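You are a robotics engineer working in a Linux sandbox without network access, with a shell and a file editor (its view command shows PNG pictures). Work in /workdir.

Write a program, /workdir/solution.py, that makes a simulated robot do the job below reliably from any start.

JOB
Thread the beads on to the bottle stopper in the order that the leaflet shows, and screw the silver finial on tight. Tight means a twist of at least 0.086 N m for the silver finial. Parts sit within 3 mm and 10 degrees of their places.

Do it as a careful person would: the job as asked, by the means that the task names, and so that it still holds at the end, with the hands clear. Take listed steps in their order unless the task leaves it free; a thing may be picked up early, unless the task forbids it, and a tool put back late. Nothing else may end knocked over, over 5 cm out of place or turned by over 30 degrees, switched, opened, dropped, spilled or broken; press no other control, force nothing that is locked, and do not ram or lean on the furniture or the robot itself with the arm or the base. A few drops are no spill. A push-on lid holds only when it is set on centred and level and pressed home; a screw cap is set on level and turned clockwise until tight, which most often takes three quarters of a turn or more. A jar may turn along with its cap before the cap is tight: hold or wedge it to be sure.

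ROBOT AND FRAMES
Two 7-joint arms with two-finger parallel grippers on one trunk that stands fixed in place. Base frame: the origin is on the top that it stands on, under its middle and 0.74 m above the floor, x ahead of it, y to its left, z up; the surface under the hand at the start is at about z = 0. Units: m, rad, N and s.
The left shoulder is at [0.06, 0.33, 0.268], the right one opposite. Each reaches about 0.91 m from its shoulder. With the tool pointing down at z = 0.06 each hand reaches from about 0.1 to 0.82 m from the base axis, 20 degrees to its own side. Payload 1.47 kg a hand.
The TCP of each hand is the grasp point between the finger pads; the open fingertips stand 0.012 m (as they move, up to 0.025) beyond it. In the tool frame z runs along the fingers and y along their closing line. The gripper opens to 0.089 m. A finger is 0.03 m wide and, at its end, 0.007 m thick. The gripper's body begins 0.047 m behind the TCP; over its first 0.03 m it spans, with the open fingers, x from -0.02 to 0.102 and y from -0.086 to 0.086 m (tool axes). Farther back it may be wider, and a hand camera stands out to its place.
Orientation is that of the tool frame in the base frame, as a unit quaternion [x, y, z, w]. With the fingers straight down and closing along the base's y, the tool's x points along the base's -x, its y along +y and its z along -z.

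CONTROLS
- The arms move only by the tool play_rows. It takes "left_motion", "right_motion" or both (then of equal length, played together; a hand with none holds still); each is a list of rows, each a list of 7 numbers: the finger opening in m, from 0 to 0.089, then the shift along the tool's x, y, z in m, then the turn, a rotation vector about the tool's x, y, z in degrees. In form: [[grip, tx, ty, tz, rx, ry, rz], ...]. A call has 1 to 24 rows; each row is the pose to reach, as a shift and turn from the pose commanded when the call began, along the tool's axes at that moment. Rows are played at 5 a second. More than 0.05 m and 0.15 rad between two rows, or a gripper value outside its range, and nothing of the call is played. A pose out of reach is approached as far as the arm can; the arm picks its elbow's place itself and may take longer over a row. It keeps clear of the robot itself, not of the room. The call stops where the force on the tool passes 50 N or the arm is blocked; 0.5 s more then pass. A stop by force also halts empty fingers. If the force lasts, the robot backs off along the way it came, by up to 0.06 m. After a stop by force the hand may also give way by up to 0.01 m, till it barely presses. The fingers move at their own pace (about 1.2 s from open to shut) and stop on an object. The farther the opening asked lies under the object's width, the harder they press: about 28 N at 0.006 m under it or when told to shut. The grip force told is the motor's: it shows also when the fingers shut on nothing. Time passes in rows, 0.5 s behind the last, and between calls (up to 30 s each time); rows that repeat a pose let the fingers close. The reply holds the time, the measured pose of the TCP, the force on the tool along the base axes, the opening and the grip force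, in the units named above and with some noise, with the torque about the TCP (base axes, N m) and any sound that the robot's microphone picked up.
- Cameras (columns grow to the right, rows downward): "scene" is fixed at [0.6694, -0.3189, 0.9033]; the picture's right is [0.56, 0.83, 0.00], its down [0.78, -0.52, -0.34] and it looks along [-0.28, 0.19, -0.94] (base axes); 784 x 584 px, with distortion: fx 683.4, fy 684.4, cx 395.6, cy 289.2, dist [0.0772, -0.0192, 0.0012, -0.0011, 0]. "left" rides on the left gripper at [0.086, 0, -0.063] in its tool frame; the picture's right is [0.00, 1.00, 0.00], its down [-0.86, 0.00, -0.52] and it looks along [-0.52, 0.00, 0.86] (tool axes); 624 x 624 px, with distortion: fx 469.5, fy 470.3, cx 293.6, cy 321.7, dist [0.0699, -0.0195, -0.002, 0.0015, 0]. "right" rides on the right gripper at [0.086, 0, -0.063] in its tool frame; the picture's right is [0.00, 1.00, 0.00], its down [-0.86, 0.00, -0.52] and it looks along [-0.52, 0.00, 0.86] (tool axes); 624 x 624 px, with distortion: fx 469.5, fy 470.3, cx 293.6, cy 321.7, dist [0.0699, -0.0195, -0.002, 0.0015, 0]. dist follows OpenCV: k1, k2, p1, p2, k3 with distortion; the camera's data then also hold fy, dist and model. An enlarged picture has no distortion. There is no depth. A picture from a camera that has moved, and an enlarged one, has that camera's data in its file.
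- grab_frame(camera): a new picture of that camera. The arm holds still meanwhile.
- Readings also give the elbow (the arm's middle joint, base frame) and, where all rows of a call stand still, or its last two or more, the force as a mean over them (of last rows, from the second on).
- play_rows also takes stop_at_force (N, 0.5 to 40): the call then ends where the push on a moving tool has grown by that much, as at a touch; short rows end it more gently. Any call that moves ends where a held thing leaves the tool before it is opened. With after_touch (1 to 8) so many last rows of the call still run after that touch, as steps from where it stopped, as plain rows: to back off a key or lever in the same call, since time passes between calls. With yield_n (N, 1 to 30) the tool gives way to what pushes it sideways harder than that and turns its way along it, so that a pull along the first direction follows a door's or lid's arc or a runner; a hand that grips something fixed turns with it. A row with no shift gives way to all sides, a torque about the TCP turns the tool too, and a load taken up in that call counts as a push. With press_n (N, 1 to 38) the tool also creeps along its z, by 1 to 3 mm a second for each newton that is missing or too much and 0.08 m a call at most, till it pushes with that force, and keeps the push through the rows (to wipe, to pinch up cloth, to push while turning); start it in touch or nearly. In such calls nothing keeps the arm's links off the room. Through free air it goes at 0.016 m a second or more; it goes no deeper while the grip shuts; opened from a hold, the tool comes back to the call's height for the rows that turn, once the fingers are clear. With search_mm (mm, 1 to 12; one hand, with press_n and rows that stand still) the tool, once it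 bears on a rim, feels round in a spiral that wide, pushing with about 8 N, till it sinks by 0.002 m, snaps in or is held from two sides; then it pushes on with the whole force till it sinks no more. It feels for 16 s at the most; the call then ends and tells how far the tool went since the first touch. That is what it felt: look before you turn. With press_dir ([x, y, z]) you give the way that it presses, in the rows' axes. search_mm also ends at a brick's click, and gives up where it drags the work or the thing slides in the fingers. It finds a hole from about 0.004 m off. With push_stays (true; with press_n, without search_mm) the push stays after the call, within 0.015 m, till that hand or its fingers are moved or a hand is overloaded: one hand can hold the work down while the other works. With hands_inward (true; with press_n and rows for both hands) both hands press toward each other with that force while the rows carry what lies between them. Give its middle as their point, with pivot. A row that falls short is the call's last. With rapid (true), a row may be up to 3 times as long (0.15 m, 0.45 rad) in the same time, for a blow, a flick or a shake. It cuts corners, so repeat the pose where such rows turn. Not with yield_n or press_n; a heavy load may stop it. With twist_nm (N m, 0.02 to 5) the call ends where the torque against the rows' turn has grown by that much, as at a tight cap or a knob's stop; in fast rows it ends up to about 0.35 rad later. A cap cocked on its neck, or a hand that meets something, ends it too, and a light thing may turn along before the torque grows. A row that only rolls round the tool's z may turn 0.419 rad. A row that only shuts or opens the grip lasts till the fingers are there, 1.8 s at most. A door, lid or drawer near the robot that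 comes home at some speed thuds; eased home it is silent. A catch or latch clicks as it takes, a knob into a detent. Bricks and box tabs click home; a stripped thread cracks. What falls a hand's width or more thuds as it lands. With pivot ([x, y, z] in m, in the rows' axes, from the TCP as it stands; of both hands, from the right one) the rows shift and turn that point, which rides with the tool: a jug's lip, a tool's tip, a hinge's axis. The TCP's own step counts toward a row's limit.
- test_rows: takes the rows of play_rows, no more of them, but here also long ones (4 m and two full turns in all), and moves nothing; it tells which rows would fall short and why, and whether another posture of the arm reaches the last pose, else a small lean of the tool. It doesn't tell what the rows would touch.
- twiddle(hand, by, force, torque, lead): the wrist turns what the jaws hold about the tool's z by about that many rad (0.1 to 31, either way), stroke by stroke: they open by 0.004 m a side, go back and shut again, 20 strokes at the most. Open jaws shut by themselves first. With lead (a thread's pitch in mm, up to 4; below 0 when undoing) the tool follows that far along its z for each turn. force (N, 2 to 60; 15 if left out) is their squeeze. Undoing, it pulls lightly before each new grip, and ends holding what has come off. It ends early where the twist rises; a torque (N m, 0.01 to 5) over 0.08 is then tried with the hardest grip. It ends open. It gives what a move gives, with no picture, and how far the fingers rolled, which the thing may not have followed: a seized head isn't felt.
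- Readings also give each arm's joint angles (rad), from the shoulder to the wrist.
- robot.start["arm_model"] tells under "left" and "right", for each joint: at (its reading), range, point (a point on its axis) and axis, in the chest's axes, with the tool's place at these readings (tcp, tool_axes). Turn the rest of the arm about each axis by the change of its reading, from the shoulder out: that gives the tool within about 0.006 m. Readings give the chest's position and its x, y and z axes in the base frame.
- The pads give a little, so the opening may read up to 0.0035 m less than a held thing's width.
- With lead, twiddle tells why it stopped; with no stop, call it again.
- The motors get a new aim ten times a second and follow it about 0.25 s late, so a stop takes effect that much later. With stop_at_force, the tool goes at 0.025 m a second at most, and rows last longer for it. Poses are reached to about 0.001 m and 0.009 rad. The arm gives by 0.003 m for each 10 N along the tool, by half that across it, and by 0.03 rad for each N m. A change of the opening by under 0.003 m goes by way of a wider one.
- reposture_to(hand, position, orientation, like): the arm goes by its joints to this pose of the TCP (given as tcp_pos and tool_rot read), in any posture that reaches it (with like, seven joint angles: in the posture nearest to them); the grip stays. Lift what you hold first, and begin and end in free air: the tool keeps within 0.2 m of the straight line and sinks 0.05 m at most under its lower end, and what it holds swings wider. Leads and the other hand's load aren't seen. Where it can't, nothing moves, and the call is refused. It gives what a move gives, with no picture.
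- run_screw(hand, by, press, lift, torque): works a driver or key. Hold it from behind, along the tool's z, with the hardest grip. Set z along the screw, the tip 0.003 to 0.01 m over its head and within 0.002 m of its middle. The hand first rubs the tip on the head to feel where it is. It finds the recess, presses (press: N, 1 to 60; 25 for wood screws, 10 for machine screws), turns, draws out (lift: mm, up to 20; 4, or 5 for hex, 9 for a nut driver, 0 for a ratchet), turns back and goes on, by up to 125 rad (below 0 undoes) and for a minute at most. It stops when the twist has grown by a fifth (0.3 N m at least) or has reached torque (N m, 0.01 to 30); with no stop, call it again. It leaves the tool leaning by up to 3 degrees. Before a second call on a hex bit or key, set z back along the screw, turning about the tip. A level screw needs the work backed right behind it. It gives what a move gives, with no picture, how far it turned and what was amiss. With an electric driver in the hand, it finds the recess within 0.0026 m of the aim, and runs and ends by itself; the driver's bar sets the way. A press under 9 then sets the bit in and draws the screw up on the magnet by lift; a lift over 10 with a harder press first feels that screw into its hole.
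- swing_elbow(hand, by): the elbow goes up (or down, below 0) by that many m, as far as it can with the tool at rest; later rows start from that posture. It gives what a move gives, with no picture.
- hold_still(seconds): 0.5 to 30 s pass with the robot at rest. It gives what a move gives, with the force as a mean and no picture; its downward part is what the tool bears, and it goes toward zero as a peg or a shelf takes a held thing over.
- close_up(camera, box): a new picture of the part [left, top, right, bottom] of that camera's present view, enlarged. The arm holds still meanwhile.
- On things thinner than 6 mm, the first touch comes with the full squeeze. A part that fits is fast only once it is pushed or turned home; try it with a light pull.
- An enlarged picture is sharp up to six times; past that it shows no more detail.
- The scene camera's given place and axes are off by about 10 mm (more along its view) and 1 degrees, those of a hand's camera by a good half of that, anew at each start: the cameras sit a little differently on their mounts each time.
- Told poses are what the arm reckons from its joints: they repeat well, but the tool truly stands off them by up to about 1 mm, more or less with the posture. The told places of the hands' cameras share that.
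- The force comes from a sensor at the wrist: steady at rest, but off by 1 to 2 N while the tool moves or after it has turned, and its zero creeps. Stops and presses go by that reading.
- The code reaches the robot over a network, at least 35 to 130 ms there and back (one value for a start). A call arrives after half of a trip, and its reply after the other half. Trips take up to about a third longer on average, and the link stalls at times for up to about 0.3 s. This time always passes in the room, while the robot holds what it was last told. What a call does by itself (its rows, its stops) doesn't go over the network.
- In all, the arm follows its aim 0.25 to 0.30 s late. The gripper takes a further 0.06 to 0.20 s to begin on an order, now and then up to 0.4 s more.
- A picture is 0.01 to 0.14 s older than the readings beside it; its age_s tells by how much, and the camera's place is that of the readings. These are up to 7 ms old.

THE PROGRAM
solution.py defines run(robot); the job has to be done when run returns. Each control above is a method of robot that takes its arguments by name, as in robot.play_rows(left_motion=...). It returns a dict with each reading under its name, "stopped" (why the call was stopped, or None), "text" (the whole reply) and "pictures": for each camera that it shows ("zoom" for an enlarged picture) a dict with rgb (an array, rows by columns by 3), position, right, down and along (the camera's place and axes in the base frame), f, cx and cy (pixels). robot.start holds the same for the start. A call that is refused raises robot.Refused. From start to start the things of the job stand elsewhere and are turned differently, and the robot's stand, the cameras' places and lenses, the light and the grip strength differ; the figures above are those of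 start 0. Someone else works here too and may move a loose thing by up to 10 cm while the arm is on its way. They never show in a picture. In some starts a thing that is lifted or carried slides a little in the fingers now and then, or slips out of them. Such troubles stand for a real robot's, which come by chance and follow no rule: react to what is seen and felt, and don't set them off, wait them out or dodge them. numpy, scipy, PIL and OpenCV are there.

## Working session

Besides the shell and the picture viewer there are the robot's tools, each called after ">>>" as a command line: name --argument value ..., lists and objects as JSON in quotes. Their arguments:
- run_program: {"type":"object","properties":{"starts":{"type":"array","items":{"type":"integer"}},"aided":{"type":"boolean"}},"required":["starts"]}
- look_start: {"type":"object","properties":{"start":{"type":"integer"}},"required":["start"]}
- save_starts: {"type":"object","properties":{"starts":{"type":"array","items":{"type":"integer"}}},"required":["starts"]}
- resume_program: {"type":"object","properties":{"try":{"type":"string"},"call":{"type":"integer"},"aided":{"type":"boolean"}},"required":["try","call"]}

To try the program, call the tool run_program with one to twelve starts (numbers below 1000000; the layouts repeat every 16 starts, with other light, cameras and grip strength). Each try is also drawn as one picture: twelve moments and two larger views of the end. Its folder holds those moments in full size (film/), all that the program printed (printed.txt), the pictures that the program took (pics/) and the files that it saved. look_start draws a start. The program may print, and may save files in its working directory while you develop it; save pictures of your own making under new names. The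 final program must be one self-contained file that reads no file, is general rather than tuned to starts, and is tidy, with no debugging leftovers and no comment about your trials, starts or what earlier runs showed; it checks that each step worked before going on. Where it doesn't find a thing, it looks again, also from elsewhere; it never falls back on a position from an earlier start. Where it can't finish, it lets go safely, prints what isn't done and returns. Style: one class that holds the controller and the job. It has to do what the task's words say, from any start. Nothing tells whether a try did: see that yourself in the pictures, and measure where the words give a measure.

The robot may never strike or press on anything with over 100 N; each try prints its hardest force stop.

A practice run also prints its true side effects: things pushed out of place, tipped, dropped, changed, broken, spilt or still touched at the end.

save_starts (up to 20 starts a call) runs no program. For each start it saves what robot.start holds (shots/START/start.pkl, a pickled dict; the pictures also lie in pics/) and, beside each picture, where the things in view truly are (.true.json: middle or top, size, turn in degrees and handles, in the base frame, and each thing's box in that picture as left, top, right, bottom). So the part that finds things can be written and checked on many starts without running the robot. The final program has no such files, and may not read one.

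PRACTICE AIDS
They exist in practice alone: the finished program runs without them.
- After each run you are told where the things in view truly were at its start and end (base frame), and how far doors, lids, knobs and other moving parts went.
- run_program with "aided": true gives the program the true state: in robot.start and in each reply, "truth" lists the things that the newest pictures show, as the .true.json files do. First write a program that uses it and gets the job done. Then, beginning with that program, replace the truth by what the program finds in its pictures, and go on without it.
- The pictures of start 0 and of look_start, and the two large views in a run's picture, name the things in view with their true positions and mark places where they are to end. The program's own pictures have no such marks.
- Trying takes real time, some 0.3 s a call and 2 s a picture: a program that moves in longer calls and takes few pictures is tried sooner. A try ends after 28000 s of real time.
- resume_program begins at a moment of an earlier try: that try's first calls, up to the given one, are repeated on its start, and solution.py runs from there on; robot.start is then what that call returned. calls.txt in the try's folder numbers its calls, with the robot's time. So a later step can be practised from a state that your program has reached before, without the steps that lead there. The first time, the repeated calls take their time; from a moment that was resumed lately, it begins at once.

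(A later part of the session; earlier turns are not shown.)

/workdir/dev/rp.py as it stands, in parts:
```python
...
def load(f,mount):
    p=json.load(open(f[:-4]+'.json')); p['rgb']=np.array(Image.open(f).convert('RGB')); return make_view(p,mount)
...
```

>>> run_program --starts '[56,61,52,55,59,60,48,49,50,54,62,63]' --aided true

```text
start 56: the program ran to its end; ended at 514 s after 344 calls; force stops 0; side effects: none; picture: runs/026_start56/film.png
truly, at the start (base frame, m): gold spacer bead middle [0.426, -0.196, 0.013], turned 42.0 degrees; teal faceted bead middle [0.355, 0.136, 0.019], turned -73.0 degrees; white pearl bead middle [0.422, 0.065, 0.019], turned -28.0 degrees; pink drum bead middle [0.55, -0.102, 0.008], turned 113.0 degrees; gold spacer bead middle [0.406, -0.068, 0.013], turned -76.0 degrees; silver finial middle [0.328, -0.109, 0.021], turned -138.0 degrees; purple faceted bead middle [0.475, -0.155, 0.019], turned 90.0 degrees; bottle stopper middle [0.395, -0.01, 0.085], turned 90.0 degrees; red pearl bead middle [0.475, 0.135, 0.019], turned 90.0 degrees; stopper leaflet middle [0.169, 0.022, 0.133], turned 90.0 degrees; bead board middle [0.425, -0.01, 0.029], turned 90.0 degrees
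truly, at the end (base frame, m): gold spacer bead middle [0.394, -0.01, 0.145], turned 31.0 degrees; teal faceted bead middle [0.394, -0.011, 0.093], turned -84.0 degrees; white pearl bead middle [0.394, -0.01, 0.114], turned -24.0 degrees; pink drum bead middle [0.394, -0.01, 0.132], turned 104.0 degrees; gold spacer bead middle [0.394, -0.011, 0.077], turned -102.0 degrees; silver finial middle [0.394, -0.01, 0.163], turned 149.0 degrees; purple faceted bead middle [0.475, -0.155, 0.019], turned 90.0 degrees
The leaflet shows: gold spacer, teal faceted bead, white pearl, pink drum, gold spacer.
The finial bears a twist of 0.15 N m.
Done.

start 61: the program ran to its end; ended at 453 s after 318 calls; force stops 0; side effects: none; picture: runs/026_start61/film.png
truly, at the start (base frame, m): gold spacer bead middle [0.364, -0.002, 0.013], turned -35.0 degrees; teal faceted bead middle [0.566, 0.08, 0.011], turned -53.0 degrees; white pearl bead middle [0.58, 0.22, 0.011], turned -91.0 degrees; pink drum bead middle [0.572, 0.161, 0.008], turned -112.0 degrees; gold spacer bead middle [0.399, 0.288, 0.013], turned -90.0 degrees; silver finial middle [0.45, 0.298, 0.021], turned -10.0 degrees; bottle stopper middle [0.395, 0.09, 0.085], turned 90.0 degrees; purple faceted bead middle [0.475, -0.055, 0.019], turned 90.0 degrees; bead board middle [0.425, 0.09, 0.029], turned 90.0 degrees; red pearl bead middle [0.475, 0.235, 0.019], turned 90.0 degrees; stopper leaflet middle [0.19, 0.0, 0.133], turned 91.0 degrees
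truly, at the end (base frame, m): gold spacer bead middle [0.394, 0.089, 0.077], turned -33.0 degrees; teal faceted bead middle [0.394, 0.09, 0.093], turned -49.0 degrees; white pearl bead middle [0.394, 0.09, 0.114], turned -92.0 degrees; pink drum bead middle [0.393, 0.09, 0.132], turned -114.0 degrees; gold spacer bead middle [0.394, 0.09, 0.145], turned -100.0 degrees; silver finial middle [0.394, 0.089, 0.163], turned -102.0 degrees; red pearl bead middle [0.474, 0.235, 0.019], turned 90.0 degrees
The leaflet shows: gold spacer, teal faceted bead, white pearl, pink drum, gold spacer.
The finial bears a twist of 0.15 N m.
Done.

start 52: the program ran to its end; ended at 493 s after 320 calls; force stops 0; side effects: none; picture: runs/026_start52/film.png
truly, at the start (base frame, m): gold spacer bead middle [0.342, -0.225, 0.013], turned -119.0 degrees; teal faceted bead middle [0.568, -0.219, 0.011], turned -42.0 degrees; white pearl bead middle [0.499, -0.021, 0.019], turned -51.0 degrees; pink drum bead middle [0.318, 0.001, 0.013], turned -62.0 degrees; gold spacer bead middle [0.566, -0.031, 0.005], turned -95.0 degrees; silver finial middle [0.271, 0.048, 0.013], turned -54.0 degrees; bottle stopper middle [0.395, -0.06, 0.085], turned 90.0 degrees; red pearl bead middle [0.475, 0.085, 0.019], turned 90.0 degrees; stopper leaflet middle [0.164, -0.03, 0.133], turned 91.0 degrees; bead board middle [0.425, -0.06, 0.029], turned 90.0 degrees; purple faceted bead middle [0.475, -0.205, 0.019], turned 90.0 degrees
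truly, at the end (base frame, m): gold spacer bead middle [0.394, -0.06, 0.145], turned -114.0 degrees; teal faceted bead middle [0.394, -0.059, 0.093], turned -42.0 degrees; white pearl bead middle [0.394, -0.06, 0.114], turned -55.0 degrees; pink drum bead middle [0.394, -0.06, 0.132], turned -57.0 degrees; gold spacer bead middle [0.395, -0.06, 0.077], turned -95.0 degrees; silver finial middle [0.395, -0.06, 0.163], turned 175.0 degrees; purple faceted bead middle [0.475, -0.205, 0.019], turned 90.0 degrees
The leaflet shows: gold spacer, teal faceted bead, white pearl, pink drum, gold spacer.
The finial bears a twist of 0.15 N m.
Done.

start 55: the program ran to its end; ended at 470 s after 328 calls; force stops 0; side effects: none; picture: runs/026_start55/film.png
truly, at the start (base frame, m): gold spacer bead middle [0.502, -0.213, 0.013], turned -88.0 degrees; teal faceted bead middle [0.574, 0.176, 0.011], turned 55.0 degrees; white pearl bead middle [0.56, -0.162, 0.011], turned -11.0 degrees; pink drum bead middle [0.393, -0.286, 0.008], turned 163.0 degrees; gold spacer bead middle [0.409, -0.193, 0.013], turned -2.0 degrees; silver finial middle [0.58, 0.092, 0.012], turned 108.0 degrees; purple faceted bead middle [0.475, -0.155, 0.019], turned 90.0 degrees; bottle stopper middle [0.395, -0.01, 0.085], turned 90.0 degrees; red pearl bead middle [0.475, 0.135, 0.019], turned 90.0 degrees; bead board middle [0.425, -0.01, 0.029], turned 90.0 degrees; stopper leaflet middle [0.185, 0.043, 0.133], turned 95.0 degrees
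truly, at the end (base frame, m): gold spacer bead middle [0.395, -0.009, 0.145], turned -84.0 degrees; teal faceted bead middle [0.396, -0.009, 0.093], turned 58.0 degrees; white pearl bead middle [0.396, -0.01, 0.114], turned -20.0 degrees; pink drum bead middle [0.395, -0.01, 0.132], turned 159.0 degrees; gold spacer bead middle [0.395, -0.009, 0.077], turned 25.0 degrees; silver finial middle [0.396, -0.009, 0.163], turned 137.0 degrees; purple faceted bead middle [0.475, -0.155, 0.019], turned 90.0 degrees
The leaflet shows: gold spacer, teal faceted bead, white pearl, pink drum, gold spacer.
The finial bears a twist of 0.16 N m.
Done.

start 59: the program ran to its end; ended at 528 s after 376 calls; force stops 0; side effects: none; picture: runs/026_start59/film.png
truly, at the start (base frame, m): gold spacer bead middle [0.353, 0.036, 0.013], turned -41.0 degrees; teal faceted bead middle [0.364, -0.065, 0.019], turned 103.0 degrees; white pearl bead middle [0.421, -0.271, 0.011], turned -56.0 degrees; pink drum bead middle [0.389, -0.13, 0.016], turned -87.0 degrees; gold spacer bead middle [0.398, 0.057, 0.013], turned 107.0 degrees; silver finial middle [0.56, 0.062, 0.013], turned -117.0 degrees; red pearl bead middle [0.475, 0.135, 0.019], turned 90.0 degrees; bottle stopper middle [0.395, -0.01, 0.085], turned 90.0 degrees; bead board middle [0.425, -0.01, 0.029], turned 90.0 degrees; stopper leaflet middle [0.179, 0.036, 0.133], turned 89.0 degrees; purple faceted bead middle [0.475, -0.155, 0.019], turned 90.0 degrees
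truly, at the end (base frame, m): gold spacer bead middle [0.394, -0.012, 0.077], turned -36.0 degrees; teal faceted bead middle [0.394, -0.011, 0.093], turned 97.0 degrees; white pearl bead middle [0.393, -0.011, 0.114], turned -58.0 degrees; pink drum bead middle [0.393, -0.011, 0.132], turned -88.0 degrees; gold spacer bead middle [0.394, -0.011, 0.145], turned 98.0 degrees; silver finial middle [0.394, -0.011, 0.163], turned -166.0 degrees; purple faceted bead middle [0.474, -0.156, 0.019], turned 90.0 degrees
The leaflet shows: gold spacer, teal faceted bead, white pearl, pink drum, gold spacer.
Trouble in "fetch": the gold spacer is not between the fingers.
The finial bears a twist of 0.15 N m.
Done.

start 60: the program ran to its end; ended at 459 s after 320 calls; force stops 0; side effects: none; picture: runs/026_start60/film.png
truly, at the start (base frame, m): gold spacer bead middle [0.476, 0.198, 0.013], turned -92.0 degrees; teal faceted bead middle [0.576, -0.072, 0.011], turned 83.0 degrees; white pearl bead middle [0.566, 0.072, 0.011], turned 143.0 degrees; pink drum bead middle [0.493, -0.056, 0.016], turned 10.0 degrees; gold spacer bead middle [0.509, 0.089, 0.013], turned -159.0 degrees; silver finial middle [0.415, 0.234, 0.013], turned 125.0 degrees; stopper leaflet middle [0.194, -0.042, 0.133], turned 95.0 degrees; red pearl bead middle [0.475, 0.135, 0.019], turned 90.0 degrees; bottle stopper middle [0.395, -0.01, 0.085], turned 90.0 degrees; bead board middle [0.425, -0.01, 0.029], turned 90.0 degrees; purple faceted bead middle [0.475, -0.155, 0.019], turned 90.0 degrees
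truly, at the end (base frame, m): gold spacer bead middle [0.395, -0.01, 0.145], turned -88.0 degrees; teal faceted bead middle [0.395, -0.009, 0.093], turned 84.0 degrees; white pearl bead middle [0.396, -0.01, 0.114], turned 140.0 degrees; pink drum bead middle [0.395, -0.01, 0.132], turned 13.0 degrees; gold spacer bead middle [0.395, -0.01, 0.077], turned -158.0 degrees; silver finial middle [0.395, -0.01, 0.163], turned 35.0 degrees; purple faceted bead middle [0.475, -0.155, 0.019], turned 90.0 degrees
The leaflet shows: gold spacer, teal faceted bead, white pearl, pink drum, gold spacer.
The finial bears a twist of 0.16 N m.
Done.

start 48: the program ran to its end; ended at 623 s after 417 calls; force stops 0; side effects: none; picture: runs/026_start48/film.png
truly, at the start (base frame, m): gold spacer bead middle [0.392, -0.324, 0.005], turned 166.0 degrees; teal faceted bead middle [0.351, 0.074, 0.019], turned -80.0 degrees; white pearl bead middle [0.396, -0.235, 0.019], turned 56.0 degrees; pink drum bead middle [0.523, -0.081, 0.016], turned -9.0 degrees; gold spacer bead middle [0.331, -0.097, 0.013], turned 28.0 degrees; silver finial middle [0.472, -0.05, 0.021], turned 58.0 degrees; bottle stopper middle [0.395, -0.06, 0.085], turned 90.0 degrees; bead board middle [0.425, -0.06, 0.029], turned 90.0 degrees; stopper leaflet middle [0.181, -0.004, 0.133], turned 87.0 degrees; red pearl bead middle [0.475, 0.085, 0.019], turned 90.0 degrees; purple faceted bead middle [0.475, -0.205, 0.019], turned 90.0 degrees
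truly, at the end (base frame, m): gold spacer bead middle [0.396, -0.059, 0.145], turned 169.0 degrees; teal faceted bead middle [0.396, -0.059, 0.093], turned -88.0 degrees; white pearl bead middle [0.396, -0.059, 0.114], turned 50.0 degrees; pink drum bead middle [0.396, -0.059, 0.132], turned -8.0 degrees; gold spacer bead middle [0.396, -0.059, 0.077], turned 42.0 degrees; silver finial middle [0.396, -0.06, 0.163], turned -96.0 degrees; purple faceted bead middle [0.476, -0.205, 0.019], turned 90.0 degrees
The leaflet shows: gold spacer, teal faceted bead, white pearl, pink drum, gold spacer.
Trouble in "fetch": the teal faceted bead is no longer where it was.
Trouble in "fetch": stopped in row 11 (right hand): the held thing left the tool; the commanded pose is now the measured one.
The finial bears a twist of 0.19 N m.
Done.

start 49: the program ran to its end; ended at 471 s after 317 calls; force stops 0; side effects: none; picture: runs/026_start49/film.png
truly, at the start (base frame, m): gold spacer bead middle [0.395, -0.025, 0.013], turned 59.0 degrees; teal faceted bead middle [0.543, 0.153, 0.013], turned -90.0 degrees; white pearl bead middle [0.345, 0.163, 0.019], turned -44.0 degrees; pink drum bead middle [0.506, 0.096, 0.016], turned 159.0 degrees; gold spacer bead middle [0.579, 0.116, 0.005], turned -47.0 degrees; silver finial middle [0.408, 0.155, 0.021], turned 60.0 degrees; stopper leaflet middle [0.198, -0.032, 0.133], turned 90.0 degrees; bottle stopper middle [0.395, 0.09, 0.085], turned 90.0 degrees; red pearl bead middle [0.475, 0.235, 0.019], turned 90.0 degrees; purple faceted bead middle [0.475, -0.055, 0.019], turned 90.0 degrees; bead board middle [0.425, 0.09, 0.029], turned 90.0 degrees
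truly, at the end (base frame, m): gold spacer bead middle [0.395, 0.09, 0.077], turned 56.0 degrees; teal faceted bead middle [0.395, 0.09, 0.093], turned 53.0 degrees; white pearl bead middle [0.395, 0.09, 0.114], turned -51.0 degrees; pink drum bead middle [0.395, 0.09, 0.132], turned 157.0 degrees; gold spacer bead middle [0.395, 0.09, 0.145], turned -47.0 degrees; silver finial middle [0.395, 0.09, 0.163], turned -80.0 degrees; red pearl bead middle [0.475, 0.235, 0.019], turned 90.0 degrees
The leaflet shows: gold spacer, teal faceted bead, white pearl, pink drum, gold spacer.
The finial bears a twist of 0.19 N m.
Done.

start 50: the program ran to its end; ended at 592 s after 387 calls; force stops 0; side effects: none; picture: runs/026_start50/film.png
truly, at the start (base frame, m): gold spacer bead middle [0.439, 0.005, 0.013], turned 160.0 degrees; teal faceted bead middle [0.523, -0.139, 0.019], turned 46.0 degrees; white pearl bead middle [0.363, -0.075, 0.019], turned 130.0 degrees; pink drum bead middle [0.566, 0.116, 0.008], turned -2.0 degrees; gold spacer bead middle [0.566, -0.027, 0.005], turned -137.0 degrees; silver finial middle [0.329, 0.053, 0.021], turned 29.0 degrees; bottle stopper middle [0.395, -0.01, 0.085], turned 90.0 degrees; purple faceted bead middle [0.475, -0.155, 0.019], turned 90.0 degrees; stopper leaflet middle [0.184, 0.02, 0.133], turned 90.0 degrees; bead board middle [0.425, -0.01, 0.029], turned 90.0 degrees; red pearl bead middle [0.475, 0.135, 0.019], turned 90.0 degrees
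truly, at the end (base frame, m): gold spacer bead middle [0.395, -0.01, 0.077], turned -171.0 degrees; teal faceted bead middle [0.395, -0.011, 0.093], turned 39.0 degrees; white pearl bead middle [0.396, -0.011, 0.114], turned 143.0 degrees; pink drum bead middle [0.395, -0.01, 0.132], turned -3.0 degrees; gold spacer bead middle [0.395, -0.01, 0.145], turned -149.0 degrees; silver finial middle [0.395, -0.011, 0.163], turned -59.0 degrees; purple faceted bead middle [0.475, -0.155, 0.019], turned 90.0 degrees
The leaflet shows: gold spacer, teal faceted bead, white pearl, pink drum, gold spacer.
Trouble in "fetch": stopped in row 7 (left hand): the held thing left the tool; the commanded pose is now the measured one.
The finial bears a twist of 0.16 N m.
Done.

start 54: the program ran to its end; ended at 446 s after 313 calls; force stops 0; side effects: none; picture: runs/026_start54/film.png
truly, at the start (base frame, m): gold spacer bead middle [0.469, 0.085, 0.013], turned 48.0 degrees; teal faceted bead middle [0.346, -0.027, 0.019], turned -76.0 degrees; white pearl bead middle [0.495, -0.164, 0.011], turned -64.0 degrees; pink drum bead middle [0.395, -0.038, 0.016], turned 33.0 degrees; gold spacer bead middle [0.574, 0.243, 0.005], turned -137.0 degrees; silver finial middle [0.515, 0.083, 0.021], turned 172.0 degrees; bottle stopper middle [0.395, 0.09, 0.085], turned 90.0 degrees; red pearl bead middle [0.475, 0.235, 0.019], turned 90.0 degrees; bead board middle [0.425, 0.09, 0.029], turned 90.0 degrees; stopper leaflet middle [0.193, -0.013, 0.133], turned 95.0 degrees; purple faceted bead middle [0.475, -0.055, 0.019], turned 90.0 degrees
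truly, at the end (base frame, m): gold spacer bead middle [0.395, 0.09, 0.077], turned 62.0 degrees; teal faceted bead middle [0.396, 0.09, 0.093], turned -86.0 degrees; white pearl bead middle [0.396, 0.091, 0.114], turned -86.0 degrees; pink drum bead middle [0.396, 0.09, 0.132], turned 24.0 degrees; gold spacer bead middle [0.396, 0.091, 0.145], turned -139.0 degrees; silver finial middle [0.396, 0.09, 0.163], turned 103.0 degrees; red pearl bead middle [0.475, 0.235, 0.019], turned 90.0 degrees
The leaflet shows: gold spacer, teal faceted bead, white pearl, pink drum, gold spacer.
The finial bears a twist of 0.14 N m.
Done.

start 62: the program ran to its end; ended at 502 s after 339 calls; force stops 0; side effects: none; picture: runs/026_start62/film.png
truly, at the start (base frame, m): gold spacer bead middle [0.388, -0.055, 0.013], turned 90.0 degrees; teal faceted bead middle [0.367, 0.09, 0.019], turned 128.0 degrees; white pearl bead middle [0.396, -0.27, 0.011], turned 104.0 degrees; pink drum bead middle [0.535, -0.179, 0.012], turned 91.0 degrees; gold spacer bead middle [0.363, 0.039, 0.013], turned -51.0 degrees; silver finial middle [0.564, 0.104, 0.013], turned -177.0 degrees; bottle stopper middle [0.395, -0.01, 0.085], turned 90.0 degrees; red pearl bead middle [0.475, 0.135, 0.019], turned 90.0 degrees; stopper leaflet middle [0.179, 0.011, 0.133], turned 85.0 degrees; bead board middle [0.425, -0.01, 0.029], turned 90.0 degrees; purple faceted bead middle [0.475, -0.155, 0.019], turned 90.0 degrees
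truly, at the end (base frame, m): gold spacer bead middle [0.396, -0.01, 0.077], turned 90.0 degrees; teal faceted bead middle [0.395, -0.01, 0.093], turned 133.0 degrees; white pearl bead middle [0.395, -0.01, 0.114], turned 104.0 degrees; pink drum bead middle [0.396, -0.01, 0.132], turned 84.0 degrees; gold spacer bead middle [0.395, -0.01, 0.145], turned -51.0 degrees; silver finial middle [0.395, -0.01, 0.163], turned 95.0 degrees; purple faceted bead middle [0.475, -0.155, 0.019], turned 90.0 degrees
The leaflet shows: gold spacer, teal faceted bead, white pearl, pink drum, gold spacer.
The finial bears a twist of 0.20 N m.
Done.

start 63: the program ran to its end; ended at 462 s after 325 calls; force stops 0; side effects: none; picture: runs/026_start63/film.png
truly, at the start (base frame, m): gold spacer bead middle [0.491, 0.176, 0.013], turned 16.0 degrees; teal faceted bead middle [0.504, 0.122, 0.019], turned 14.0 degrees; white pearl bead middle [0.41, 0.032, 0.019], turned -9.0 degrees; pink drum bead middle [0.351, -0.013, 0.016], turned 164.0 degrees; gold spacer bead middle [0.532, -0.08, 0.009], turned 120.0 degrees; silver finial middle [0.37, 0.241, 0.021], turned -38.0 degrees; stopper leaflet middle [0.195, -0.02, 0.133], turned 87.0 degrees; bottle stopper middle [0.395, 0.09, 0.085], turned 90.0 degrees; red pearl bead middle [0.475, 0.235, 0.019], turned 90.0 degrees; purple faceted bead middle [0.475, -0.055, 0.019], turned 90.0 degrees; bead board middle [0.425, 0.09, 0.029], turned 90.0 degrees
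truly, at the end (base frame, m): gold spacer bead middle [0.395, 0.09, 0.077], turned 20.0 degrees; teal faceted bead middle [0.395, 0.09, 0.093], turned 26.0 degrees; white pearl bead middle [0.395, 0.09, 0.114], turned -11.0 degrees; pink drum bead middle [0.395, 0.09, 0.132], turned 164.0 degrees; gold spacer bead middle [0.395, 0.09, 0.145], turned 127.0 degrees; silver finial middle [0.395, 0.09, 0.163], turned -85.0 degrees; red pearl bead middle [0.475, 0.235, 0.019], turned 90.0 degrees
The leaflet shows: gold spacer, teal faceted bead, white pearl, pink drum, gold spacer.
The finial bears a twist of 0.14 N m.
Done.
```

```bash
cd /workdir; cat > dev/sum.py <<'EOF'
import sys,re,glob
import numpy as np
np.set_printoptions(precision=2,suppress=True,linewidth=170)
S={k:[] for k in ('stand','inspect','last','grip','stack')}
for run in sorted(glob.glob('runs/'+sys.argv[1]+'*')):
    L=open(run+'/dbg.txt').read().split('\n'); n=run[9:]; tw=[]
    for l in L:
        if m:=re.search(r'see_stand \[.*?\] ([\d.]+)',l): S['stand'].append(float(m[1]))
        if m:=re.search(r'inspect .* sc (.*?) c \[',l): S['inspect'].append(max(map(float,m[1].split())))
        if m:=re.search(r'pick last look (.*?) shift \[',l): S['last'].append(float(m[1].split()[-1]))
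        if m:=re.search(r'measure_grip #\d+ ([\d.]+)',l): S['grip'].append(float(m[1]))
        if (m:=re.search(r'see_on_stack .*?#\d+ (.*?) \[',l)) and 'NONE' not in l: S['stack'].append(float(m[1].split()[-1]))
        if m:=re.search(r'stroke #\d+ (\S+) -> (\S+)',l): tw.append(('*' if m[1]=='24' else '')+m[2][:-1])
        if 'FAIL' in l or 'NONE' in l or 'heard' in l or ' j1 ' in l or 'blind' in l: print(n,l[:150])
    t=[float(m[1]) for l in L if (m:=re.search(r'touch .* part z ([\d.]+)',l))]
    print(n,'grips',sum('measure_grip' in l for l in L),'touch z',[round(x) for x in t],' '.join(tw[6:]))
for k,v in S.items(): print(k,len(v),np.percentile(v,[0,2,10,50,100]))
EOF
python3 dev/sum.py 026
```

```text
start48   132/ 220 l pick FAIL the teal faceted bead is no longer where it was 0.08 call 92
start48   146/ 244 l see_on_stack teal faceted bead #104 0.66 0.12 NONE [ 0.6  1.9 93.3]
start48   183/ 300 r see_on_stack teal faceted bead #126 0.65 0.12 NONE [-0.9 -0.9 93. ]
start48   340/ 546 r carry FAIL stopped in row 11 (right hand): the held thing left the tool; the commanded pose is now the measured one  call 239
start48   357/ 569 r see_on_stack gold spacer #252 0.60 0.17 NONE [  1.7  -0.7 140.4]
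start48   394/ 624 l see_on_stack gold spacer #274 0.58 0.15 NONE [  1.7   1.9 140.2]
start48 grips 7 touch z [155, 106, 160, 106, 160, 150, 156, 135, 155, 148, 167] 0.00 0.04 *0.00 0.19
start49 grips 6 touch z [154, 106, 159, 106, 159, 117, 156, 135, 154, 148, 166] 0.00 0.02 0.09 *0.19
start50   326/ 529 l carry FAIL stopped in row 7 (left hand): the held thing left the tool; the commanded pose is now the measured one  call 224
start50   341/ 550 l see_on_stack silver finial #237 0.57 0.12 NONE [ -0.1  -1.9 168.2]
start50   378/ 602 r see_on_stack silver finial #259 0.59 0.12 NONE [  1.1  -0.2 160.4]
start50 grips 6 touch z [154, 106, 161, 106, 160, 118, 156, 135, 154, 148, 168] -0.02 0.04 *0.06 *0.04 *0.11 *0.12 *0.16
start52 grips 7 touch z [154, 106, 160, 106, 159, 117, 157, 135, 155, 147, 169, 166] 0.00 0.03 0.15
start54 grips 6 touch z [154, 106, 160, 106, 159, 117, 156, 136, 154, 148, 168] 0.00 0.02 0.09 *0.14
start55     1/   1 r call  j1 -0.70
start55   305/ 524 l call  j1 0.07
start55 grips 6 touch z [154, 106, 160, 106, 160, 117, 157, 135, 155, 147, 166] 0.02 0.05 *0.06 *0.05 *0.05 *0.16
start56 grips 9 touch z [154, 106, 160, 106, 160, 117, 157, 135, 154, 148, 170, 170, 170, 166] 0.02 0.04 *0.05 *0.06 *0.10 *0.13 *0.15
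start59   244/ 419 l pick FAIL the gold spacer is not between the fingers 0.67 call 189
start59   259/ 443 l see_on_stack gold spacer #202 0.61 0.16 NONE [  1.4   1.8 140.4]
start59   296/ 493 r see_on_stack gold spacer #224 0.61 0.18 NONE [  1.   -1.5 140.4]
start59 grips 6 touch z [154, 106, 160, 106, 159, 117, 157, 135, 155, 148, 167] 0.01 0.04 *0.07 *0.10 *0.12 *0.15
start60 grips 6 touch z [154, 106, 160, 106, 159, 117, 156, 136, 154, 148, 168] 0.01 0.06 *0.01 0.12 *0.16
start61 grips 6 touch z [154, 106, 160, 106, 160, 118, 157, 136, 154, 148, 167] 0.01 0.01 0.10 *0.04 *0.15
start62 grips 6 touch z [153, 107, 160, 106, 159, 118, 157, 135, 154, 147, 166] 0.00 0.04 *0.04 *0.08 *0.10 *0.13 *0.13 *0.20
start63 grips 6 touch z [154, 106, 161, 105, 160, 117, 157, 135, 154, 149, 166] -0.01 0.04 *0.05 *0.05 *0.10 *0.14
stand 200 [0.49 0.5  0.54 0.58 0.75]
inspect 76 [0.51 0.58 0.65 0.7  0.84]
last 74 [0.49 0.53 0.62 0.69 0.82]
grip 77 [0.48 0.49 0.52 0.58 0.76]
stack 96 [0.56 0.58 0.6  0.67 0.77]
```

```bash
cd /workdir && grep -B4 "not between" runs/026_start59/dbg.txt | cut -c1-170 | head -5; grep "inspect gold" runs/026_start59/dbg.txt | cut -c1-150; echo; sed -n '/inspect silver/,/hold_stopper/p' runs/026_start56/dbg.txt | grep -v "call play" | cut -c1-160; grep calibrate runs/026_start56/dbg.txt; sed -n '/inspect silver/,/hold_stopper/p' runs/026_start52/dbg.txt | grep -E "choose|see_stand|measure|touch" | cut -c1-160 | head -8; python3 - <<'EOF'
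import pickle,glob,numpy as np
np.set_printoptions(precision=2,suppress=True,linewidth=170)
A=[]
for f in glob.glob('shots/*/start.pkl'):
    s=pickle.load(open(f,'rb'))
    A.append([np.r_[s[h+'_tcp_pos'],s[h+'_joint angles']] for h in('left','right')])
A=np.array(A); print(len(A))
for i in (0,1): print(A[:,i].min(0),'\n',A[:,i].max(0))
print(np.sort(A[:,1,3])[:12], np.sort(A[:,0,3])[:6])
EOF
```

```text
  221/ 384 r see_on_stack pink drum #171 0.56 0.66 [ -0.7   0.3 132.4] err pink [-0.9  0.9 -0.6] tilt 0
  230/ 404 l inspect gold spacer #181 spot [398.  56.] sc 0.67 c [397.6  57.2  14. ] tilt 0 az 151 err gold [-0.4  0.2  1. ] tilt 0
  230/ 405 l choose_grasp left yaw 121 tilt 0 lean -0 grip [ 4.   0.  20.2] free 8.0 cost -7.6 (best -7.6 of 326)
  242/ 418 l touch short [-0.2  0.1  0.1] F [-0.2 -0.1 -0.1]
  244/ 419 l pick FAIL the gold spacer is not between the fingers 0.67 call 189
   66/ 119 l inspect gold spacer #55 spot [352.  34.] sc 0.58 c [352.5  36.3  13.5] tilt 0 az 166 err gold [-0.5  0.3  0.5] tilt 0
  230/ 404 l inspect gold spacer #181 spot [398.  56.] sc 0.67 c [397.6  57.2  14. ] tilt 0 az 151 err gold [-0.4  0.2  1. ] tilt 0
  306/ 512 l inspect gold spacer #234 spot [468.  42.] sc 0.69 c [467.6  43.3  13.6] tilt 0 az -92 err gold [-0.4  0.3  0.6] tilt 0

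  299/ 490 r inspect silver finial #214 spot [ 324. -114.] sc 0.32 0.65 c [ 328.7 -110.    19.9] tilt 0 az -93 err silv [ 0.7 -1.  -1.1] tilt 0
  299/ 491 r choose_grasp right yaw -93 tilt 0 lean -0 grip [ 0.   0.  15.5] free 8.0 cost -8.7 (best -8.7 of 1482)
  313/ 506 r touch short [0.1 0.1 0.4] F [ 0.  -0.1 -0.2]
  315/ 508 r pick last look 0.66 shift [ 0.7 -0.8  0.1] gap 24.8 force 22
  315/ 508 r lift_toward from [ 330.6 -110.7   35.7] by [45] to [331.2  -6.9 197.5]
  317/ 512 r carry #223 yaw -94 gap 24.8
  317/ 514 r see_stand [396.  -11.2] 0.51
  317/ 515 r measure_grip #225 0.57 c [ 0.1 -0.4 15.7] lean 0.1 roll -0.0 moved 0.6 err silv [ 1.7 -2.  -0.5] tilt 1
  321/ 522 r touch short [-0.3  1.   8.1] F [-0.3 -0.2  0.4] part z 170.1
  322/ 525 r lift_toward from [395.5 -11.2 197.5] by [] to [331.5  -7.6 197.7]
  324/ 527 r carry #229 yaw -93 gap 24.8
  324/ 529 r measure_grip #230 0.57 c [ 0.1 -0.4 15.7] lean 0.1 roll 0.0 moved 0.0 err silv [ 1.  -2.2 -1. ] tilt 0
  328/ 535 r touch short [-0.8  0.6  8.1] F [-0.4 -0.1  0.5] part z 170.1
  329/ 537 r lift_toward from [395.  -11.5 196.9] by [] to [331.5  -7.6 197.7]
  330/ 539 r carry #234 yaw -93 gap 24.8
  330/ 540 r measure_grip #235 0.57 c [ 0.1 -0.4 15.7] lean 0.1 roll -0.0 moved 0.0 err silv [ 1.3 -1.5 -0.8] tilt 0
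  334/ 546 r touch short [-0.7  0.6  8.3] F [-0.2  0.   0.6] part z 170.3
  335/ 547 r lift_toward from [395.2  -9.8 196.8] by [] to [331.5  -7.6 197.7]
  337/ 548 r carry #239 yaw -93 gap 24.8
  337/ 550 r measure_grip #240 0.56 c [ 0.1 -0.4 15.7] lean 0.1 roll -0.0 moved 0.0 err silv [ 1.1 -2.2 -0.9] tilt 0
  342/ 558 r touch short [-0.7  0.4  4.4] F [-0.4  0.5  0.1] part z 166.4
  347/ 564 r see_stand [395.8 -11.2] 0.61
  350/ 569 r see_on_stack silver finial #250 0.61 0.67 [  0.4  -0.3 167.3] err silv [ 1.1 -1.5  0.3] tilt 0
  352/ 573 r see_stand [395.8 -11.1] 0.61
  367/ 590 l hold_stopper #259
   40/  67 r calibrate mount [-3.8 -4.4 -0.8] [-0.9  0.  -0.2] rod [396.  -10.9   0. ]
   60/ 101 l calibrate mount [-3.7 -4.6 -6. ] [-0.3 -0.3 -0.6] rod [395.4 -10.5   0. ]
  295/ 493 l choose_grasp left yaw 31 tilt 58 lean -48 grip [-2.8  0.  22.3] free 3.6 cost 3.1 (best 3.1 of 169)
  302/ 500 l see_stand [395.  -60.2] 0.61
  323/ 522 l touch short [ 0.2 -0.3  0.7] F [ 0.3 -0.2  0. ]
  330/ 536 l measure_grip #230 0.60 c [-3.4 -0.5 22.6] lean -47.8 roll 0.2 moved 0.9 err silv [-1.  -1.7 -0.9] tilt 0
  334/ 542 l touch short [0.3 0.1 7.3] F [-0.1  0.   0.5] part z 169.2
  336/ 548 l measure_grip #235 0.58 c [-3.4 -0.4 22.6] lean -47.8 roll 0.2 moved 0.1 err silv [-1.1 -1.4 -0.8] tilt 0
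  341/ 558 l touch short [-0.3 -0.6  3.6] F [-0.2  0.   0.8] part z 165.6
  347/ 567 l see_stand [395.1 -60.1] 0.63
32
[ 0.32  0.    0.29  0.41 -0.82 -0.81  1.62 -0.55  1.26 -2.78] 
 [ 0.46  0.29  0.39  1.41  0.09  0.26  2.27  0.    1.71 -2.35]
[ 0.25 -0.33  0.29 -1.04 -1.18 -0.92  1.56 -0.65  1.29 -2.62] 
 [ 0.46 -0.02  0.4   1.47  0.11  0.76  2.5   0.37  1.77  2.78]
[-1.04  0.46  0.49  0.63  0.7   0.79  0.81  0.92  0.95  0.98  1.02  1.02] [0.41 0.62 0.63 0.66 0.68 0.68]
```

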